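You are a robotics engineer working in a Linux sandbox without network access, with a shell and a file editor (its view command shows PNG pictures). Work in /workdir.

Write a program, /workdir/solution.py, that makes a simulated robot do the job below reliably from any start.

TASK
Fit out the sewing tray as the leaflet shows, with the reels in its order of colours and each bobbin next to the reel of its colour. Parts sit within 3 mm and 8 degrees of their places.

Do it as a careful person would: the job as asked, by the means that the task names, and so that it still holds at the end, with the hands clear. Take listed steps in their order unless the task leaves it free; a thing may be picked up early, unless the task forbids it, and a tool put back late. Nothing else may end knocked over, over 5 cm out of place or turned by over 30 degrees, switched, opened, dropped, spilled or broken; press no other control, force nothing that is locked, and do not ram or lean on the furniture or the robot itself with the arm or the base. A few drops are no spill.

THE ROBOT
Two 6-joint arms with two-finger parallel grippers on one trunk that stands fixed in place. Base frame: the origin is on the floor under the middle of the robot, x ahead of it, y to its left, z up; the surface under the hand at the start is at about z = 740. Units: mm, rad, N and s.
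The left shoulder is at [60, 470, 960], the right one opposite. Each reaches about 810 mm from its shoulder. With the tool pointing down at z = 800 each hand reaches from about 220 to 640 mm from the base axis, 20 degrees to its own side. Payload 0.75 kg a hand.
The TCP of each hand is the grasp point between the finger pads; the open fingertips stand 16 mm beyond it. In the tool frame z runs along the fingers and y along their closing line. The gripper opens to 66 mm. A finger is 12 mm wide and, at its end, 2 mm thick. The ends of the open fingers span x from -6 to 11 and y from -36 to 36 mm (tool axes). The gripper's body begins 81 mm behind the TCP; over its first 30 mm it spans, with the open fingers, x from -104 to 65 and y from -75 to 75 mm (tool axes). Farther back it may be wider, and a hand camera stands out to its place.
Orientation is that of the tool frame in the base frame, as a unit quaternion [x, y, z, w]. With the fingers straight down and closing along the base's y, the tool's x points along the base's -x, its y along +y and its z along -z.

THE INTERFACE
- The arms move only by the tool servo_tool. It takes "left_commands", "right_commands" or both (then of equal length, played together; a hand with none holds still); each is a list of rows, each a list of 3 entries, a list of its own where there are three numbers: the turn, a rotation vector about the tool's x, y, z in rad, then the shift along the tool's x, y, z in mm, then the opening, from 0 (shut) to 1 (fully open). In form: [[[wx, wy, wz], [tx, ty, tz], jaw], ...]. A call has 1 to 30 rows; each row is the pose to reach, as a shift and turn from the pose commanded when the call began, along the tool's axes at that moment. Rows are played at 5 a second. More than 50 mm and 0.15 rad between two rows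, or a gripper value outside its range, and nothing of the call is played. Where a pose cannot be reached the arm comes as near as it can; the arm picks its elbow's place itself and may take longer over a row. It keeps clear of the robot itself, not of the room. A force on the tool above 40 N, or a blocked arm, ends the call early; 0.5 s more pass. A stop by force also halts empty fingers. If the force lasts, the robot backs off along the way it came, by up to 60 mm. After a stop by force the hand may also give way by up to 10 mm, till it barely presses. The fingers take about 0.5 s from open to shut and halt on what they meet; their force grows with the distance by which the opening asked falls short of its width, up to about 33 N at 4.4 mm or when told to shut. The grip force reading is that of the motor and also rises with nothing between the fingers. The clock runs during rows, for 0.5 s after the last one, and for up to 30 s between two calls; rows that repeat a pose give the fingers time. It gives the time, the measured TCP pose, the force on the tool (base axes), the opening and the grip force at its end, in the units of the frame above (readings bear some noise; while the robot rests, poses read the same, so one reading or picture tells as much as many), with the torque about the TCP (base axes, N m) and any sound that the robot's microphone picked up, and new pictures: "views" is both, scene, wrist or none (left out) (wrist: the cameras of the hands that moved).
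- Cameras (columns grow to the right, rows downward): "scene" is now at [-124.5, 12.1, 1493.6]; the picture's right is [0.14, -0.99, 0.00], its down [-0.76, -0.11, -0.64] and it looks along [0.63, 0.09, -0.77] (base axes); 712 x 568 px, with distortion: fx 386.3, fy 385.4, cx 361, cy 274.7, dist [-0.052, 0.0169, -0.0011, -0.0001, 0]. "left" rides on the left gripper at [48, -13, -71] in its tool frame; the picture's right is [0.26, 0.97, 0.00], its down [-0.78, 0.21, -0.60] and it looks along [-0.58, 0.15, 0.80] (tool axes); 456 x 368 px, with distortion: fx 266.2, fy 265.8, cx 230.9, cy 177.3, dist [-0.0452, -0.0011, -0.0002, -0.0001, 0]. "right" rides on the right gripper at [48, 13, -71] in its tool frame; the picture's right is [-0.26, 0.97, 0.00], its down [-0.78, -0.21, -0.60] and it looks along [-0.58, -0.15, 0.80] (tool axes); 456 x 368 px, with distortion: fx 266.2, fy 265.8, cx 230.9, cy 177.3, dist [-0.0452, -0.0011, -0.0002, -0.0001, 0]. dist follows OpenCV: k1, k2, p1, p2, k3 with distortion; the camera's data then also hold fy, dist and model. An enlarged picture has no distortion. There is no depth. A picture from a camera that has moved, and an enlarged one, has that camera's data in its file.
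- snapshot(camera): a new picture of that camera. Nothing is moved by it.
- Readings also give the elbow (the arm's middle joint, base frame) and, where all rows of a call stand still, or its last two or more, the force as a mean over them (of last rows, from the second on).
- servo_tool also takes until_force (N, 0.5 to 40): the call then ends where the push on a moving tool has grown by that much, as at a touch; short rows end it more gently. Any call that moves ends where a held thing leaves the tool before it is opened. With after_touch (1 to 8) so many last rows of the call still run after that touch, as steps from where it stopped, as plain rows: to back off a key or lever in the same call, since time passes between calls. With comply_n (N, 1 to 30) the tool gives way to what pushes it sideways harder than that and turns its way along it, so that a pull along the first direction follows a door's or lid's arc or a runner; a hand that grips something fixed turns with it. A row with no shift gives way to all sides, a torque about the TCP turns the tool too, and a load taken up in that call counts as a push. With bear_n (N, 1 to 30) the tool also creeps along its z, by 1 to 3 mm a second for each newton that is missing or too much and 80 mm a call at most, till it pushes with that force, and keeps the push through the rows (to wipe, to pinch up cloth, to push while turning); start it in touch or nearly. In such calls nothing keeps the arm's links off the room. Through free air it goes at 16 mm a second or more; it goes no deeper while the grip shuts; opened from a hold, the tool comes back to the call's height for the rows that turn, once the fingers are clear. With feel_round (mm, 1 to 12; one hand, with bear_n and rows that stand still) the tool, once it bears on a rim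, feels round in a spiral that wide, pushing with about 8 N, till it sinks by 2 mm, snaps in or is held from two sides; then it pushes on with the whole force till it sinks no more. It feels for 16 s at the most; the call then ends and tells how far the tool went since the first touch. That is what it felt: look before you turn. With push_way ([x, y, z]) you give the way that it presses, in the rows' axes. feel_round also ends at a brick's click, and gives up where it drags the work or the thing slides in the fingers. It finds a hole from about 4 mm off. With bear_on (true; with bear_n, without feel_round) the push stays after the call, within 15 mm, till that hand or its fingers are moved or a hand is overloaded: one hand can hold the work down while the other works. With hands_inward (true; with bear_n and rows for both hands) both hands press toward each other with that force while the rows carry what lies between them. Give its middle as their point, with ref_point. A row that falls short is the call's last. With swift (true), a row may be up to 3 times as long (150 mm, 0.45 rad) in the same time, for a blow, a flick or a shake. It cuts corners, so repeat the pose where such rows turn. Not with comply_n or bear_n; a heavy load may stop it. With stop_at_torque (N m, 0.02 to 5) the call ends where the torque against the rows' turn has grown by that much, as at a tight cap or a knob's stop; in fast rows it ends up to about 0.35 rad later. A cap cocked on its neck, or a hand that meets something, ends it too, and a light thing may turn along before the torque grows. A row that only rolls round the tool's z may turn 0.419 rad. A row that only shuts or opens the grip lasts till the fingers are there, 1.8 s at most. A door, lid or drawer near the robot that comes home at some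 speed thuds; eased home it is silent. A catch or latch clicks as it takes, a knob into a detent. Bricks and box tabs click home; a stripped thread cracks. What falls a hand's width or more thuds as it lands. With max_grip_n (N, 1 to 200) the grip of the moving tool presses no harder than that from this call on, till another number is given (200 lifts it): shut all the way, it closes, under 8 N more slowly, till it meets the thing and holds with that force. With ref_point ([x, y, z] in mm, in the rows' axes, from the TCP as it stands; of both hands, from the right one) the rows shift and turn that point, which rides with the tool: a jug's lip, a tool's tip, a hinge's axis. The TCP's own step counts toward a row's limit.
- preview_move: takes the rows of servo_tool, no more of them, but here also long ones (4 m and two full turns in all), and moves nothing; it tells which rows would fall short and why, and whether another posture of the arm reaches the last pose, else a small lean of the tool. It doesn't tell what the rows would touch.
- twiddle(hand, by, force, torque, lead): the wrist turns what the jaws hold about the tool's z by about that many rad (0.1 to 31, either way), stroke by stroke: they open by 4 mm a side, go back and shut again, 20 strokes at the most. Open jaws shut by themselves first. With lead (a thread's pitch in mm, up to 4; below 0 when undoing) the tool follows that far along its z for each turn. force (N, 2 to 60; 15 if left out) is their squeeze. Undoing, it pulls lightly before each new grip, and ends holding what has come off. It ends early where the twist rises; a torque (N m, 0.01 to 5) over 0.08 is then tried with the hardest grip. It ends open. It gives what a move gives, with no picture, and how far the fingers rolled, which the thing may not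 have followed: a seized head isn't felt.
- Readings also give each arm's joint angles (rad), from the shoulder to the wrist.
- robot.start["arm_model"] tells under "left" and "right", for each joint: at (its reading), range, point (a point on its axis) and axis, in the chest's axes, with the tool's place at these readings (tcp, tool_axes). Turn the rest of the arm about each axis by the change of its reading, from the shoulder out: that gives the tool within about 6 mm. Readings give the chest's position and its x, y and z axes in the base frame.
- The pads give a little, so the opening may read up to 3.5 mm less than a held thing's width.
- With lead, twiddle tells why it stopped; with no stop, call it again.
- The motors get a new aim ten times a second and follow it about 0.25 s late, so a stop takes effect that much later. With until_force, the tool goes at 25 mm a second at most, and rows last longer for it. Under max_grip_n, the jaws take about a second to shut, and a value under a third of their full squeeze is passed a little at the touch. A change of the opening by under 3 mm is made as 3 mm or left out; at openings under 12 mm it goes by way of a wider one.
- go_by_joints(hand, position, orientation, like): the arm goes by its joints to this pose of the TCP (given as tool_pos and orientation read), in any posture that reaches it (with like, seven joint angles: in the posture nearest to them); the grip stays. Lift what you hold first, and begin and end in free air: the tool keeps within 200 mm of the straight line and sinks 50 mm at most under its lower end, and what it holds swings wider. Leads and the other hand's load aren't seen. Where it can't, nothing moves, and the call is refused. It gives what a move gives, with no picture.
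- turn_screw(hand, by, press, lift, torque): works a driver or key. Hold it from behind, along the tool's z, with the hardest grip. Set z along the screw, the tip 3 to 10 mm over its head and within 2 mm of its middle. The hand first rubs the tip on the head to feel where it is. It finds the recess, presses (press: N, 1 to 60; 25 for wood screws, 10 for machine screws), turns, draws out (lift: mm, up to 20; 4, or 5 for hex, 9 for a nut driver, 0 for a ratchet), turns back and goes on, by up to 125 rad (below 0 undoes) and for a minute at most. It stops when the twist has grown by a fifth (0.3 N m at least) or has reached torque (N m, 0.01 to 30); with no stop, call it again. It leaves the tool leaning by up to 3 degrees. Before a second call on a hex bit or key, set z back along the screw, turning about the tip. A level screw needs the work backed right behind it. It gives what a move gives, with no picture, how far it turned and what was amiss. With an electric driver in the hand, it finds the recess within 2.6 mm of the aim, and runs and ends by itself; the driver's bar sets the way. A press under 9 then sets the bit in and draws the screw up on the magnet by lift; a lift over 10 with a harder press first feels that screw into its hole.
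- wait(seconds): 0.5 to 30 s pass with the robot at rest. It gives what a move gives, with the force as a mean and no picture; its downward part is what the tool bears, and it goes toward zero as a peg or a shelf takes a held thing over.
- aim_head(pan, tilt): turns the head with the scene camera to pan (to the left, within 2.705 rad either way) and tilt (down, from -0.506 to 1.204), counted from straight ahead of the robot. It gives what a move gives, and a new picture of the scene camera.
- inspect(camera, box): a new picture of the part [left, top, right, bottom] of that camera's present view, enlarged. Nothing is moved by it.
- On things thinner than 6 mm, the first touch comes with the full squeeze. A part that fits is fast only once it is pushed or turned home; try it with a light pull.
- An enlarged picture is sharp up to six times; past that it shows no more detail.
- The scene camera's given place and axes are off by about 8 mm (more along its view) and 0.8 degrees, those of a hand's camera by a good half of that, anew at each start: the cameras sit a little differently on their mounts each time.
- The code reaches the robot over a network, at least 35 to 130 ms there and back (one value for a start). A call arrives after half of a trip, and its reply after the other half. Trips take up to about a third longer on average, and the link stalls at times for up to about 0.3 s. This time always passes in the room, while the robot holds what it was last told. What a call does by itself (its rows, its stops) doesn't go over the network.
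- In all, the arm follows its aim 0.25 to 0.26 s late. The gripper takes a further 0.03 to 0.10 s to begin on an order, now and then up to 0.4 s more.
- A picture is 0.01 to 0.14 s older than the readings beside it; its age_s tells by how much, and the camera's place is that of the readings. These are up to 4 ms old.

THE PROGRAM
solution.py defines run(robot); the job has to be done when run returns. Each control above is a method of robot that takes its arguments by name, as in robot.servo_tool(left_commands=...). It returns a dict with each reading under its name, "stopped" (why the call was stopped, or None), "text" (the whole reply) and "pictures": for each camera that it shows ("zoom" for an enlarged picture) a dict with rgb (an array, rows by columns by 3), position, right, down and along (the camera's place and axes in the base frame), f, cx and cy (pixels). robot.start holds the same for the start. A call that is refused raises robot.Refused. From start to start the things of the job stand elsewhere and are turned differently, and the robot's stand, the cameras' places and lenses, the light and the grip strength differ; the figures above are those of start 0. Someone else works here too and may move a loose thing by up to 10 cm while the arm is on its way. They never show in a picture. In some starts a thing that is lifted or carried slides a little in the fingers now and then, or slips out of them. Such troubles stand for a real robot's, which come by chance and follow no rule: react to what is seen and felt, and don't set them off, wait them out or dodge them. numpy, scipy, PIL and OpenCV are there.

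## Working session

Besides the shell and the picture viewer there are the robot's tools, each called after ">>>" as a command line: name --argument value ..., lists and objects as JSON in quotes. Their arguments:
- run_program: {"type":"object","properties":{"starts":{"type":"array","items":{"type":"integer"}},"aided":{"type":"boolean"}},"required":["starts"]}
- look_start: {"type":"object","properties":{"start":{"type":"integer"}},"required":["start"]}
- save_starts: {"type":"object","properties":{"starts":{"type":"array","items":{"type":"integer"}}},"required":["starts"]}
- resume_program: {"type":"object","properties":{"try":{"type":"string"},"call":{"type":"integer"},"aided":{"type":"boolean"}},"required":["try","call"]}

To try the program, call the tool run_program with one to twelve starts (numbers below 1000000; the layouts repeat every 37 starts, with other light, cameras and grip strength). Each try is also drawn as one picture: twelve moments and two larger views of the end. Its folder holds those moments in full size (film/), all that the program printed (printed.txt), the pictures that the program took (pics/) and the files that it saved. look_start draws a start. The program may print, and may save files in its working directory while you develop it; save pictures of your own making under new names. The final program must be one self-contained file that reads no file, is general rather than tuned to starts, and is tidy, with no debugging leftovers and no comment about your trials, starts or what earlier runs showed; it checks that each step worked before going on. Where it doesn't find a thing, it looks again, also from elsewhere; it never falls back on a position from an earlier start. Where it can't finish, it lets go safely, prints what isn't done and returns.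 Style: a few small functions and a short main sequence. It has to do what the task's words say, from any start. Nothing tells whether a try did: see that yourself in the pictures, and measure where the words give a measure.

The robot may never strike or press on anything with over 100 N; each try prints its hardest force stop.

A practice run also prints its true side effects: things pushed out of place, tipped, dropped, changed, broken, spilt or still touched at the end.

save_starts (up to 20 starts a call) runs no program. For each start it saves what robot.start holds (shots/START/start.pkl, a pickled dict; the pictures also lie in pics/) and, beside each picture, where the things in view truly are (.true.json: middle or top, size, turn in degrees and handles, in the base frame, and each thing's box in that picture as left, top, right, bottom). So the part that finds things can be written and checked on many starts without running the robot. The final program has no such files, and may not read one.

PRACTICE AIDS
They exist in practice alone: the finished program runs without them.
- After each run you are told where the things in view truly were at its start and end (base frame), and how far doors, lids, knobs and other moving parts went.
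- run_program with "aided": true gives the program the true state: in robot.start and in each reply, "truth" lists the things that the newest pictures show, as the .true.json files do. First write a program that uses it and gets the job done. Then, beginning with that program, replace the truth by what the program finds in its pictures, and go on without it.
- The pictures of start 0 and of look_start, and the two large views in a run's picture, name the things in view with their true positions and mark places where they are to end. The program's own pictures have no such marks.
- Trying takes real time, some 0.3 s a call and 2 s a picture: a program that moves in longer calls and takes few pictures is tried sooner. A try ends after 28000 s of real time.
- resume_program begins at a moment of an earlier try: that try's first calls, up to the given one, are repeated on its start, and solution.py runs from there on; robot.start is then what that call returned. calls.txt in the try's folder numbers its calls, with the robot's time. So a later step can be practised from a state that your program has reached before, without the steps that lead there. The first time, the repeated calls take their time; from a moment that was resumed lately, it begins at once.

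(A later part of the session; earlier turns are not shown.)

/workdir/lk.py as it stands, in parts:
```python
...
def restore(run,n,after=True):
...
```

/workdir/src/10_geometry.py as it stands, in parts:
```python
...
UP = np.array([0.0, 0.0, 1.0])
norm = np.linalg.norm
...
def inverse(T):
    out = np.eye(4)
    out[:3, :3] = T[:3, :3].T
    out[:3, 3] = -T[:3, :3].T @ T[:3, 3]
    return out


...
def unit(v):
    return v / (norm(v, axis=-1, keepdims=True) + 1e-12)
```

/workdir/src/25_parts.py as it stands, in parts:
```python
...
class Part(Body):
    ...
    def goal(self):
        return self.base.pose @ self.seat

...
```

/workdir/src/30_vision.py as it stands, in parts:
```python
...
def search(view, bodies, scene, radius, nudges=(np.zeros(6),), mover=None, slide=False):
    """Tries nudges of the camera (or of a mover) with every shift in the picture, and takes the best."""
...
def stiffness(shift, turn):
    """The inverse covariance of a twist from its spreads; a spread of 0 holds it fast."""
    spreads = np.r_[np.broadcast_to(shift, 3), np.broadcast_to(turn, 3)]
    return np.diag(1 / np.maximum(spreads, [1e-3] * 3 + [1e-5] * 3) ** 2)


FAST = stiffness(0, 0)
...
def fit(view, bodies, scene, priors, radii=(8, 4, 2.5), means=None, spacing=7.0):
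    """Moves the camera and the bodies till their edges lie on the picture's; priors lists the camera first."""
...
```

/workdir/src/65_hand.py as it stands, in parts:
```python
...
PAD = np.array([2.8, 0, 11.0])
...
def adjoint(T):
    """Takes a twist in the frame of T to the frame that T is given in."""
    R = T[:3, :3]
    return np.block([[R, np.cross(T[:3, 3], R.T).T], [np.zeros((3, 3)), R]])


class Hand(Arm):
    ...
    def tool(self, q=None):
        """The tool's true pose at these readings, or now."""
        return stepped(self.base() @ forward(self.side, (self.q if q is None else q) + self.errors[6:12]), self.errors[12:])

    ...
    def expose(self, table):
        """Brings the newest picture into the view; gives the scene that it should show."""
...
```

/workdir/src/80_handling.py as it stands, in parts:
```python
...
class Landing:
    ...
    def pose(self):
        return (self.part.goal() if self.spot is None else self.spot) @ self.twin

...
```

View /workdir/v/a.png

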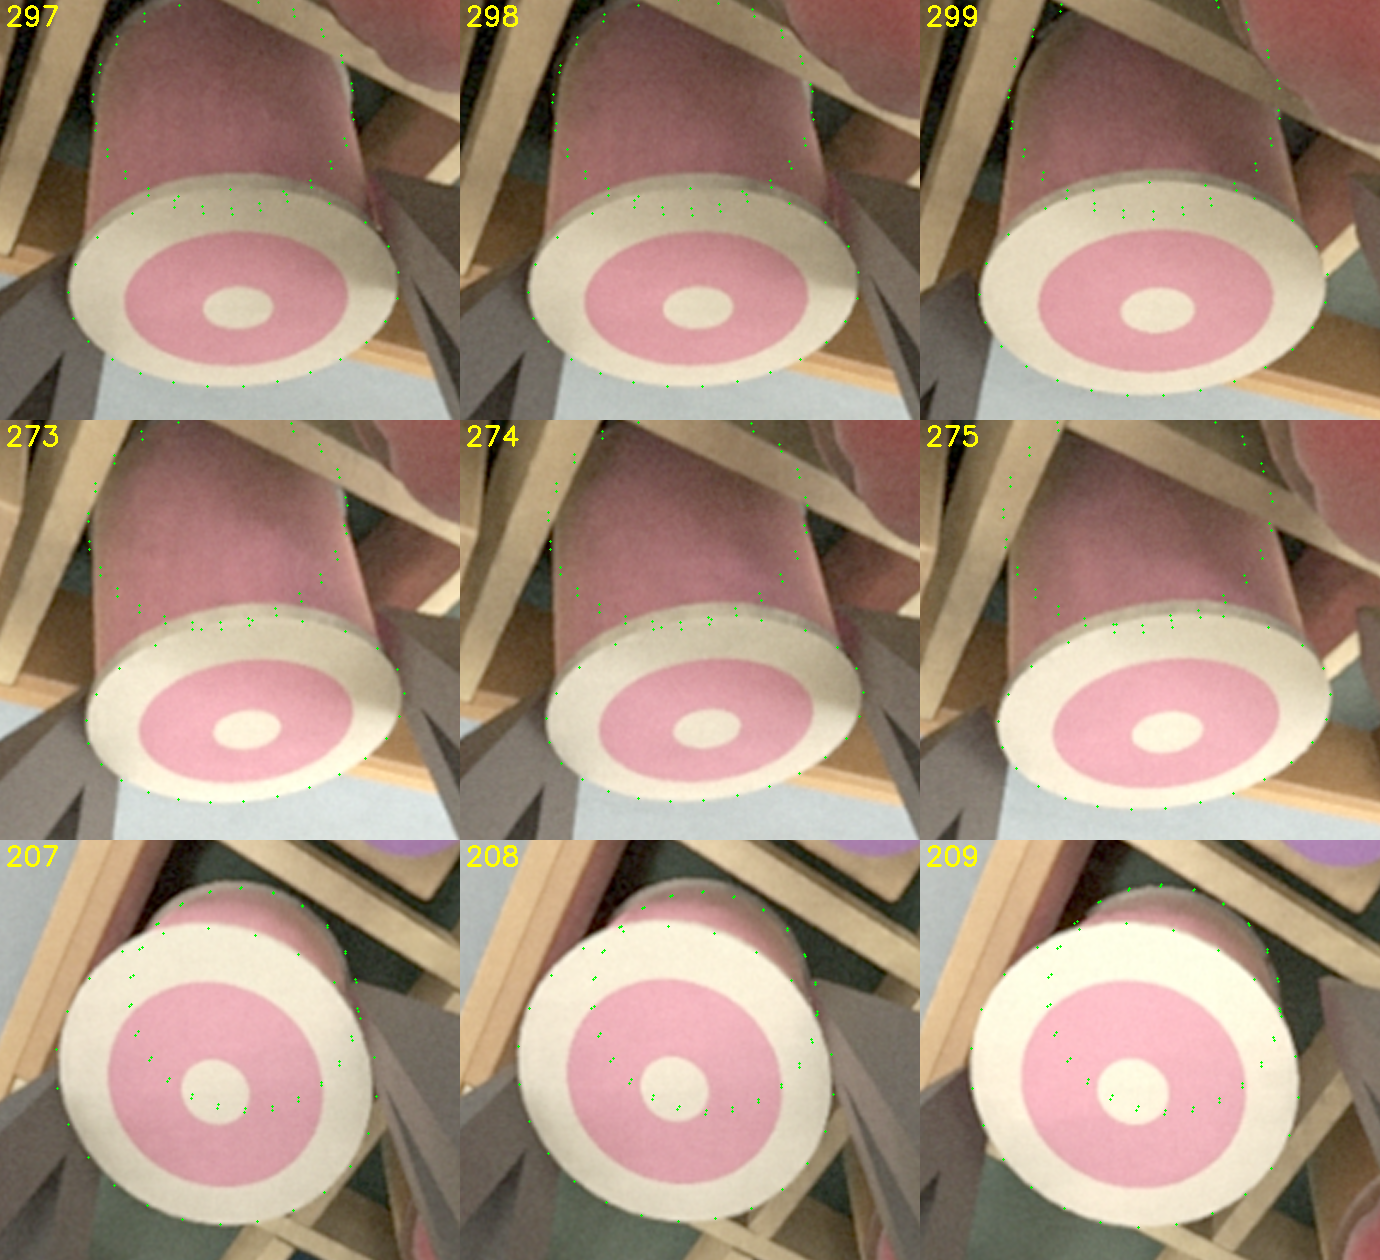

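```bash
cd /workdir && export OMP_NUM_THREADS=1 && cat > t55.py <<'E'
from lk import *
import re,glob
res=[]
for f in sorted(glob.glob(f'runs/{sys.argv[1]}/trace.txt')):
    run=f.split('/')[1]; looks=[]
    for l in open(f):
        m=re.search(r' look (\d+) ',l)
        if m: looks.append(int(m[1]))
        if 'PLAN' in l: via='VIA' in l; tilt=re.search(r'tilt (\S+)',l)[1]
        m=re.search(r'RELEASED (%s)'%sys.argv[2],l)
        if m and not via:
            h,T=restore(run,looks[-1]); p=[p for p in T.parts if p.name==m[1]][0]; final=p.pose[:3,3]-p.goal()[:3,3]
            h,T=restore(run,looks[-3]); p=h.held; sc=h.expose(T); pad=h.tool()@pose(PAD); y=unit(pad[:3,1]*(1,1,0)); R=np.array([np.cross(y,UP),y,UP]); o=[]; row=[]
            first=p.pose; to_pad=adjoint(inverse(pad)@p.pose)
            for s,t in ((.6,.012),(1.5,.06),(2.5,.12)):
                p.pose=first
                r=fit(h.view,[p],sc,[FAST,to_pad.T@stiffness((s,.5,s),(.008,t,.008))@to_pad],(5,4,2.5,2.5),[h.view.pose,h.view.pose@h.taken],4)
                e=R@(p.pose[:3,3]-p.goal()[:3,3]-final); o.append('%.1f %.1f z%.1f t%.0f s%.2f'%(*e,1000*(R@p.pose[:3,2])[0],r.support[0])); row.append(norm(e[:2]))
            res.append(row); print(run[4:],tilt,' | '.join(o))
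print(np.sqrt(np.mean(np.square(res),0)))
E
python3 t55.py '023_*' ribbon; python3 t55.py '023_*' pincushion | tail -1;  python3 t55.py '023_*' canister | tail -1
```

```text
start0 45 -0.2 0.2 z0.7 t-6 s0.70 | 0.6 0.0 z0.7 t-13 s0.73 | 1.0 -0.0 z0.6 t-13 s0.74
start0 10 3.2 0.4 z-1.8 t2 s0.68 | 4.1 0.5 z-2.2 t-10 s0.72 | 4.3 0.5 z-2.3 t-11 s0.73
start0 10 -0.3 0.1 z-0.2 t6 s0.49 | 2.5 0.2 z-1.9 t-17 s0.69 | 4.6 0.5 z-3.1 t-40 s0.77
start1 -10 3.3 -0.2 z-1.8 t-29 s0.81 | 3.9 -0.3 z-2.1 t-40 s0.87 | 4.1 -0.4 z-2.3 t-45 s0.88
start1 -10 0.1 -0.0 z-0.5 t-2 s0.55 | 0.2 -0.2 z-1.1 t3 s0.60 | 0.2 -0.3 z-1.3 t4 s0.62
start11 25 4.0 -0.7 z-0.3 t-3 s0.77 | 5.0 -0.8 z-0.7 t-12 s0.75 | 5.2 -0.8 z-0.7 t-14 s0.75
start11 30 -0.8 -0.5 z-0.3 t6 s0.60 | 1.5 0.3 z-1.3 t-1 s0.70 | 2.7 0.6 z-1.7 t-8 s0.79
start11 -30 -1.3 0.1 z-0.9 t-2 s0.73 | -1.3 0.1 z-0.7 t-2 s0.72 | -0.6 0.0 z-0.2 t-17 s0.70
start14 -20 2.4 -0.9 z-1.9 t-0 s0.81 | 2.9 -0.9 z-2.0 t-10 s0.81 | 3.1 -0.9 z-2.1 t-16 s0.80
start14 20 5.0 -1.0 z-0.3 t-7 s0.77 | 5.8 -1.0 z-0.7 t-16 s0.76 | 5.9 -1.0 z-0.7 t-17 s0.76
start14 20 1.8 -0.7 z-1.6 t-3 s0.61 | 4.4 -1.0 z-2.9 t-25 s0.82 | 5.1 -1.2 z-3.2 t-31 s0.82
start21 -20 1.0 -0.6 z-2.8 t-1 s0.77 | 2.4 -0.6 z-2.7 t-36 s0.81 | 3.4 -0.6 z-3.0 t-59 s0.81
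start33 30 0.2 -0.0 z-0.4 t2 s0.67 | 2.4 -0.3 z-1.2 t-7 s0.79 | 3.1 -0.4 z-1.5 t-11 s0.78
start6 10 2.3 0.1 z-1.7 t-1 s0.69 | 3.1 -0.0 z-2.1 t-12 s0.77 | 3.3 -0.1 z-2.2 t-14 s0.78
start6 -20 1.0 -0.6 z-1.9 t-4 s0.79 | 2.3 -0.7 z-2.3 t-34 s0.79 | 3.0 -0.7 z-2.6 t-50 s0.79
[2.38 3.27 3.74]
[0.78 1.16 1.29]
[0.43 0.7  1.  ]
```

```bash
cd /workdir && wc -l src/*.py
```

```text
   72 src/10_geometry.py
  162 src/20_solids.py
  148 src/25_parts.py
  288 src/30_vision.py
   63 src/40_kinematics.py
  166 src/50_finding.py
  163 src/55_table.py
   77 src/60_arm.py
  201 src/65_hand.py
  170 src/70_planning.py
  255 src/80_handling.py
   37 src/90_main.py
 1802 total
```

```bash
cd /workdir && cat src/10_geometry.py src/20_solids.py src/25_parts.py
```

```text
"""Fits out the sewing tray as its leaflet shows.

The head camera finds the parts, a planner chooses hand and grip for each, and the hand's camera
guides every grip and every insertion by fitting solid models to the edges in its pictures.
Units: mm, rad, N. A pose is a 4 x 4 matrix; a twist is a shift followed by a rotation vector.
"""
import copy
import itertools
from dataclasses import dataclass

import cv2
import numpy as np
from scipy.spatial import ConvexHull
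from scipy.spatial.transform import Rotation

TABLE = 740.0
UP = np.array([0.0, 0.0, 1.0])
norm = np.linalg.norm


class Trouble(Exception):
    """A step did not work out."""


# ---------------------------------------------------------------- poses

def pose(shift=(0, 0, 0), turn=(0, 0, 0)):
    T = np.eye(4)
    T[:3, :3] = cv2.Rodrigues(np.array(turn, float))[0]
    T[:3, 3] = shift
    return T


def upright(x, y, z=TABLE, yaw=0.0):
    return pose((x, y, z), (0, 0, yaw))


def inverse(T):
    out = np.eye(4)
    out[:3, :3] = T[:3, :3].T
    out[:3, 3] = -T[:3, :3].T @ T[:3, 3]
    return out


def apply(T, points):
    return np.asarray(points, float) @ T[:3, :3].T + T[:3, 3]


def twist(T):
    return np.concatenate([T[:3, 3], Rotation.from_matrix(T[:3, :3]).as_rotvec()])


def stepped(T, step):
    return T @ pose(step[:3], step[3:])


def raised(T, height):
    return pose((0, 0, height)) @ T


def yaw_of(T):
    return np.arctan2(T[1, 0], T[0, 0])


def wrap(angle):
    return (angle + np.pi) % (2 * np.pi) - np.pi


def unit(v):
    return v / (norm(v, axis=-1, keepdims=True) + 1e-12)


# ---------------------------------------------------------------- solids

class Hull:
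    """A convex solid with flat faces."""

    def __init__(self, corners, colour):
        self.corners, self.colour = np.array(corners, float), colour
        planes = np.unique(ConvexHull(self.corners).equations.round(6), axis=0)
        self.normals, self.offsets = planes[:, :3], planes[:, 3]
        self.low, self.high = self.corners.min(0), self.corners.max(0)
        on = np.abs(self.corners @ self.normals.T + self.offsets) < 1e-3
        pairs = itertools.combinations(range(len(on)), 2)
        self.lines = [self.corners[[i, j]] for i, j in pairs if (on[i] & on[j]).sum() >= 2]

    def hit(self, eye, rays):
        """Distance along each ray (inf for a miss), the normal there and a number for the face."""
        slope = rays @ self.normals.T
        slope[slope == 0] = 1e-12
        t = -(self.normals @ eye + self.offsets) / slope
        entries = np.where(slope < 0, t, -np.inf)
        face = entries.argmax(1)
        entry = entries.max(1)
        inside = (entry < np.where(slope > 0, t, np.inf).min(1)) & (entry > 0)
        return np.where(inside, entry, np.inf), self.normals[face], face

    def edges(self, eye, spacing):
        return [line_points(a, b, spacing) for a, b in self.lines]

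    def distance(self, points):
        outside = np.maximum(np.maximum(self.low - points, points - self.high), 0)
        planes = (points @ self.normals.T + self.offsets).max(1)
        return np.where(planes > 0, np.maximum(planes, norm(outside, axis=1)), planes)


class Round:
    """An upright cylinder or cone."""

    def __init__(self, radius, z0, z1, colour, at=(0, 0), top_radius=None):
        self.at, self.z0, self.z1, self.colour = np.array(at, float), z0, z1, colour
        self.r0, self.r1 = radius, radius if top_radius is None else top_radius
        self.taper = (self.r1 - self.r0) / (z1 - z0)
        widest = max(self.r0, self.r1)
        self.low, self.high = np.r_[self.at - widest, z0], np.r_[self.at + widest, z1]

    def hit(self, eye, rays):
        o, d, dz = eye[:2] - self.at, rays[:, :2], rays[:, 2] + 1e-12
        r = self.r0 + self.taper * (eye[2] - self.z0)
        a = (d * d).sum(1) - (self.taper * dz) ** 2 + 1e-12
        b = d @ o - r * self.taper * dz
        root = b * b - a * (o @ o - r * r)
        t = (-b - np.sqrt(np.maximum(root, 0))) / a
        z = eye[2] + t * dz
        t = np.where((root > 0) & (z > self.z0) & (z < self.z1) & (t > 0), t, np.inf)
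        out = unit(o + np.minimum(t, 1e6)[:, None] * d)
        normals = unit(np.c_[out, np.full(len(t), -self.taper)])
        level, radius, sign = (self.z1, self.r1, 1) if eye[2] > self.z1 else (self.z0, self.r0, -1)
        t_end = (level - eye[2]) / dz
        end = (t_end > 0) & (t_end < t) & (norm(o + t_end[:, None] * d, axis=1) < radius)
        normals[end] = sign * UP
        return np.where(end, t_end, t), normals, end.astype(int)

    def edges(self, eye, spacing):
        found = []
        for z, r in ((self.z0, self.r0), (self.z1, self.r1)):
            a = np.linspace(0, 2 * np.pi, int(np.clip(2 * np.pi * r / spacing, 12, 48)), endpoint=False)
            ring = np.c_[np.cos(a), np.sin(a), 0 * a]
            found.append((np.r_[self.at, z] + r * ring, np.cross(UP, ring)))
        o = eye[:2] - self.at
        cosine = (self.r0 + self.taper * (eye[2] - self.z0)) / (norm(o) + 1e-9)
        if abs(cosine) < 1 and self.z1 - self.z0 > 1:
            for a in np.arctan2(o[1], o[0]) + np.arccos(cosine) * np.array([-1, 1]):
                out = np.array([np.cos(a), np.sin(a)])
                found.append(line_points(np.r_[self.at + self.r0 * out, self.z0],
                                         np.r_[self.at + self.r1 * out, self.z1], spacing))
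        return found

    def distance(self, points):
        z = points[:, 2]
        side = norm(points[:, :2] - self.at, axis=1) - self.r0 - self.taper * (z.clip(self.z0, self.z1) - self.z0)
        end = np.maximum(self.z0 - z, z - self.z1)
        return np.hypot(np.maximum(side, 0), np.maximum(end, 0)) + np.minimum(np.maximum(side, end), 0)


class Soft(Round):
    """A slice of a smooth dome, with no change of shade to the next."""

    def hit(self, eye, rays):
        t, normals, face = super().hit(eye, rays)
        return t, 0 * normals + 0.6 * UP, face


def box(xs, ys, zs, colour):
    return Hull(list(itertools.product(xs, ys, zs)), colour)


def disc(radius, z, colour, at=(0, 0), layer=1):
    """A round mark or the mouth of a hole on a top face."""
    return Round(radius, z - 0.01, z + 0.01 * layer, colour, at)


def line_points(a, b, spacing):
    count = max(1, int(norm(b - a) / spacing + 0.5))
    share = (np.arange(count) + 0.5) / count
    return a + share[:, None] * (b - a), np.tile(unit(b - a), (count, 1))


def rays_near(low, high, eye, rays):
    """Which rays pass through a bounding box."""
    t0, t1 = (low - eye) / (rays + 1e-12), (high - eye) / (rays + 1e-12)
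    leave = np.maximum(t0, t1).min(1)
    return np.flatnonzero((np.minimum(t0, t1).max(1) <= leave + 1e-6) & (leave > 0))


class Body:
    """Solids that move together. A body that rides on a carrier moves with that."""

    lost = False

    def __init__(self, name, solids, at=None):
        self.name, self.solids, self.carrier, self.local = name, solids, None, at
        self.low = np.min([s.low for s in solids], 0)
        self.high = np.max([s.high for s in solids], 0)
        self.middle, self.reach = (self.low + self.high) / 2, norm(self.high - self.low) / 2

    @property
    def pose(self):
        return self.carrier.pose @ self.local if self.carrier else self.local

    @pose.setter
    def pose(self, at):
        self.local = inverse(self.carrier.pose) @ at if self.carrier else at

    def ride(self, carrier):
        at, self.carrier = self.pose, carrier
        self.pose = at

    def rides_on(self, other):
        return self.carrier is other or isinstance(self.carrier, Body) and self.carrier.rides_on(other)

    def centre(self):
        return apply(self.pose, self.middle)

    def corners(self):
        return apply(self.pose, list(itertools.product(*zip(self.low, self.high))))

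    def outline(self):
        """Points along all edges, in the body's frame."""
        return np.concatenate([points for solid in self.solids for points, _ in solid.edges(1e4 * UP, 9)])


def clearance(points, bodies, far=20):
    """How far each point is from the table and the bodies, exact up to the given distance."""
    flat = points.reshape(-1, 3)
    gaps = np.minimum(flat[:, 2] - TABLE, far)
    for body in bodies:
        corners = body.corners()
        near = np.flatnonzero(flat[:, 2] < corners[:, 2].max() + far)
        near = near[((flat[near] > corners.min(0) - far) & (flat[near] < corners.max(0) + far)).all(1)]
        local = apply(inverse(body.pose), flat[near])
        for solid in body.solids if len(near) else ():
            gaps[near] = np.minimum(gaps[near], solid.distance(local))
    return gaps.reshape(points.shape[:-1])
# ---------------------------------------------------------------- the things of the job

COLOURS = {name: np.array(rgb, float) for name, rgb in dict(
    table=(110, 130, 140), tray=(150, 114, 72), felt=(62, 79, 69), wood=(180, 160, 116), ply=(197, 188, 145),
    walnut=(80, 60, 46), steel=(135, 140, 128), brass=(122, 108, 52), hole=(40, 32, 22), paper=(245, 253, 245),
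    red=(152, 52, 51), blue=(52, 80, 142), yellow=(190, 165, 49), green=(62, 120, 62), purple=(96, 67, 120),
    pink=(200, 128, 155), white=(200, 207, 195), teal=(68, 114, 145), plush=(160, 95, 97),
    tape=(180, 183, 140), finger=(35, 35, 35)).items()}
THREADS = ('red', 'blue', 'yellow', 'green', 'purple')
COLOURS.update({'dark ' + thread: 0.35 * COLOURS[thread] for thread in THREADS})
FLOOR, RIM, PITCH, ROW, SLOTS = 7.4, 31.0, 34.0, 30.0, (27.5, 87.5)
BLOCK_HOLE, BLOCK_PEG = (11.0, 11.0), (-12.0, -12.0)
ROUND = 24


def between_slots(half, slots):
    """The stretches from -half to half that are left by slots of 6 mm."""
    return np.reshape([-half, *(s + d for s in slots for d in (-3, 3)), half], (-1, 2))


def tray_solids():
    """x runs toward the square cells, y toward the row of pegs."""
    solids = [box((-154, 154), (-66.5, 66.5), (0, FLOOR - 0.02), 'tray'),
              box((-145, 145), (-57.5, 57.5), (FLOOR - 0.02, FLOOR), 'felt')]
    for k in (-1, 1):
        walls = ((-154, 154), (57.5 * k, 66.5 * k)), ((145 * k, 154 * k), (-57.5, 57.5))
        slots = [((x - 3, x + 3), (57.48 * k, 61.5 * k)) for x in SLOTS] + [((144.98 * k, 149 * k), (-3, 3))]
        solids += [box(xs, ys, (FLOOR, RIM - 0.04), 'tray') for xs, ys in walls]
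        solids += [box(xs, ys, (FLOOR, RIM - 0.02), 'walnut') for xs, ys in slots]
    return (solids + [Round(2.65, FLOOR, 42, 'wood', (PITCH * i - 128, ROW)) for i in range(5)]
            + [Round(3, FLOOR, 18.4, 'wood', (x, -ROW)) for x in (-111, -9)])


def divider_solids(half, notches, whole, notched):
    return ([box((-half, half), (-2.5, 2.5), whole, 'ply')]
            + [box(xs, (-2.5, 2.5), notched, 'ply') for xs in between_slots(half, notches)])


def rack_solids():
    return ([box((-45, 45), (-52, 52), (0, 5), 'walnut')]
            + [box((-45, 45), ys, (5, 12.1), 'walnut') for ys in between_slots(52, (-40, 0, 40))])


def leaflet_solids():
    """The board stands in the y-z plane, with its print toward -x; of that, the tray as seen from above."""
    return [box((0, 3), (-210, 210), (0, 300), 'paper'), box((-0.02, 0), (-197, -58), (14, 74), 'tray'),
            box((-0.04, 0), (-193, -62), (18, 70), 'felt')]


class Part(Body):
    """A thing with a seat on a base, which can be taken after some other parts are seated.

    width is what the fingers span, level how high their tips are, and offsets where along x they may hold.
    entry is the height over its seat at which it first meets something, play its freedom there.
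    sides is the number of turns about z that leave it alike, turns how many are tried to find it.
    """

    def __init__(self, name, solids, base, seat, width, level, entry, play=0.5, sides=ROUND, offsets=(0,),
                 after=(), turns=1, squeeze=200):
        super().__init__(name, solids)
        self.base, self.seat, self.width, self.level = base, seat, width, level
        self.entry, self.play, self.sides, self.offsets = entry, play, sides, offsets
        self.after, self.turns, self.squeeze = after, turns, squeeze
        self.long, self.flat, self.failures, self.tried = self.reach > 60, width < 10, 0, []

    def twins(self, at):
        """The poses that look the same as this one."""
        return at @ np.array([pose(turn=(0, 0, 2 * np.pi * i / self.sides)) for i in range(self.sides)])

    def headings(self):
        """Turns about the vertical that are close enough together to find the part by."""
        return yaws(*{ROUND: (1,), 2: (12,)}.get(self.sides, (36, 2 * np.pi) if self.long else (4, np.pi / 2)))

    def lose(self):
        """Takes the part out of the scene till it is found again."""
        self.carrier, self.local, self.lost = None, upright(0, 0, 0), True

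    def goal(self):
        return self.base.pose @ self.seat

    def due(self):
        """Whether the part is still to be seated, and can be."""
        return self.failures < 6 and not (self.lost or self.seated()) and all(part.seated() for part in self.after)

    def seated(self):
        misses = norm(apply(self.pose, np.eye(4, 3) * 12) - [apply(at, np.eye(4, 3) * 12) for at in self.twins(self.goal())], axis=2)
        return self.carrier is self.base and misses[:, 3].min() < 2.1 and misses.max(1).min() < 3.8


def make_dividers(tray):
    long = Part('long divider', divider_solids(148.5, SLOTS, (0, 11.5), (11.5, 24)), tray, upright(0, 0, FLOOR),
                width=5, level=11, entry=24, sides=1, offsets=(0, -25, -50, 50, -75, 70, -105, 105))
    return [long] + [Part('short divider', divider_solids(61, [0], (12.5, 24), (0, 12.5)), tray,
                          upright(x, 0, FLOOR, np.pi / 2), width=5, level=12, entry=24, sides=2,
                          offsets=(-19, 19, -32, 32), after=[long]) for x in SLOTS]


def make_reel(thread, tray, place):
    solids = [Round(13.4, 0, 3.2, 'wood'), Round(12.76, 3.2, 38.8, thread), Round(13.4, 38.8, 42, 'wood'),
              disc(10.9, 42, thread), disc(4.8, 42, 'wood', layer=2), disc(3, 42, 'hole', layer=3)]
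    return Part(thread + ' reel', solids, tray, upright(PITCH * place - 128, ROW, FLOOR), width=26.8, level=28, entry=35)


def make_rail(tray):
    solids = [box((-81, 81), (-13, 13), (0, 33), 'wood')] + [Round(2.3, 33, 43, 'steel', (PITCH * i, 0)) for i in range(-2, 3)]
    return Part('rail', solids, tray, upright(-60, -ROW, FLOOR), width=26, level=20, entry=11.4, sides=2,
                offsets=(0, -17, 17, -34, 34, -51, 51, -68, 68))


def make_bobbin(thread, rail, place):
    return Part(thread + ' bobbin', [Round(10.1, 0, 12, thread), disc(3, 12, 'dark ' + thread)], rail.base,
                upright(PITCH * place - 128, -ROW, FLOOR + 33), width=20.2, level=3, entry=10, after=[rail])


def make_tubs(tray, dividers):
    """The three round things that stand loose in cells."""
    ribbon = [Round(23, 0, 2, 'white'), Round(21.4, 2, 40.5, 'pink'), Round(23, 40.5, 42.5, 'white'),
              disc(15.9, 42.5, 'pink'), disc(5, 42.5, 'white', layer=2)]
    canister = [Round(22.7, 0, 3.8, 'steel'), Round(22.7, 3.8, 35.8, 'teal'), Round(22.7, 35.8, 48.5, 'steel'),
                disc(19, 48.5, 'teal')]
    pins = [disc(1.55, 50.7, 'paper', (10 * np.cos(a), 10 * np.sin(a))) for a in np.arange(6) * np.pi / 3]
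    pincushion = [Round(23, 0, 35, 'walnut'), Soft(20.5, 35, 42, 'plush', top_radius=21),
                  Soft(21, 42, 48, 'plush', top_radius=15.5), Soft(15.5, 48, 50.5, 'plush', top_radius=11)] + pins
    loose = dict(entry=24, play=4, after=dividers)
    return [Part('pincushion', pincushion, tray, upright(57.5, ROW, FLOOR), width=46, level=27, turns=5, **loose),
            Part('canister', canister, tray, upright(117.5, ROW, FLOOR), width=45.4, level=33, **loose),
            Part('ribbon', ribbon, tray, upright(57.5, -ROW, FLOOR), width=45, level=29, squeeze=12, **loose)]


def make_stand(tray, dividers):
    """The block and the two things that it holds."""
    solids = [box((-26.3, 26.3), (-26.3, 26.3), (0, 35.6), 'walnut'), disc(8.6, 35.6, 'hole', BLOCK_HOLE),
              Round(5.4, 35.6, 47.7, 'wood', BLOCK_PEG)]
    block = Part('block', solids, tray, upright(117.5, -ROW, FLOOR), width=52.6, level=26.5, entry=24, play=1.2,
                 sides=1, after=dividers, turns=4)
    thimble = [Round(9.5, 0, 1.7, 'brass'), Round(8.6, 1.7, 19, 'brass', top_radius=7.1),
               Round(7.1, 19, 21, 'brass', top_radius=6)]
    case = [Round(7.9, 0, 46, 'wood'), Round(7.9, 46, 51, 'teal'), Round(7.9, 51, 58.6, 'wood')]
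    return [block, Part('thimble', thimble, block, upright(*BLOCK_PEG, 35.6), width=16.4, level=6, entry=12, after=[block]),
            Part('needle case', case, block, upright(*BLOCK_HOLE, 15.6), width=15.8, level=44, entry=20, after=[block])]


def make_steps(tray, order):
    """The parts of each of the leaflet's steps, for this order of the threads."""
    dividers, rail = make_dividers(tray), make_rail(tray)
    stand = make_stand(tray, dividers)
    return [dividers[:1], dividers[1:], [make_reel(thread, tray, i) for i, thread in enumerate(order)], [rail],
            [make_bobbin(thread, rail, i) for i, thread in enumerate(order)], make_tubs(tray, dividers), stand[:1], stand[1:]]
```

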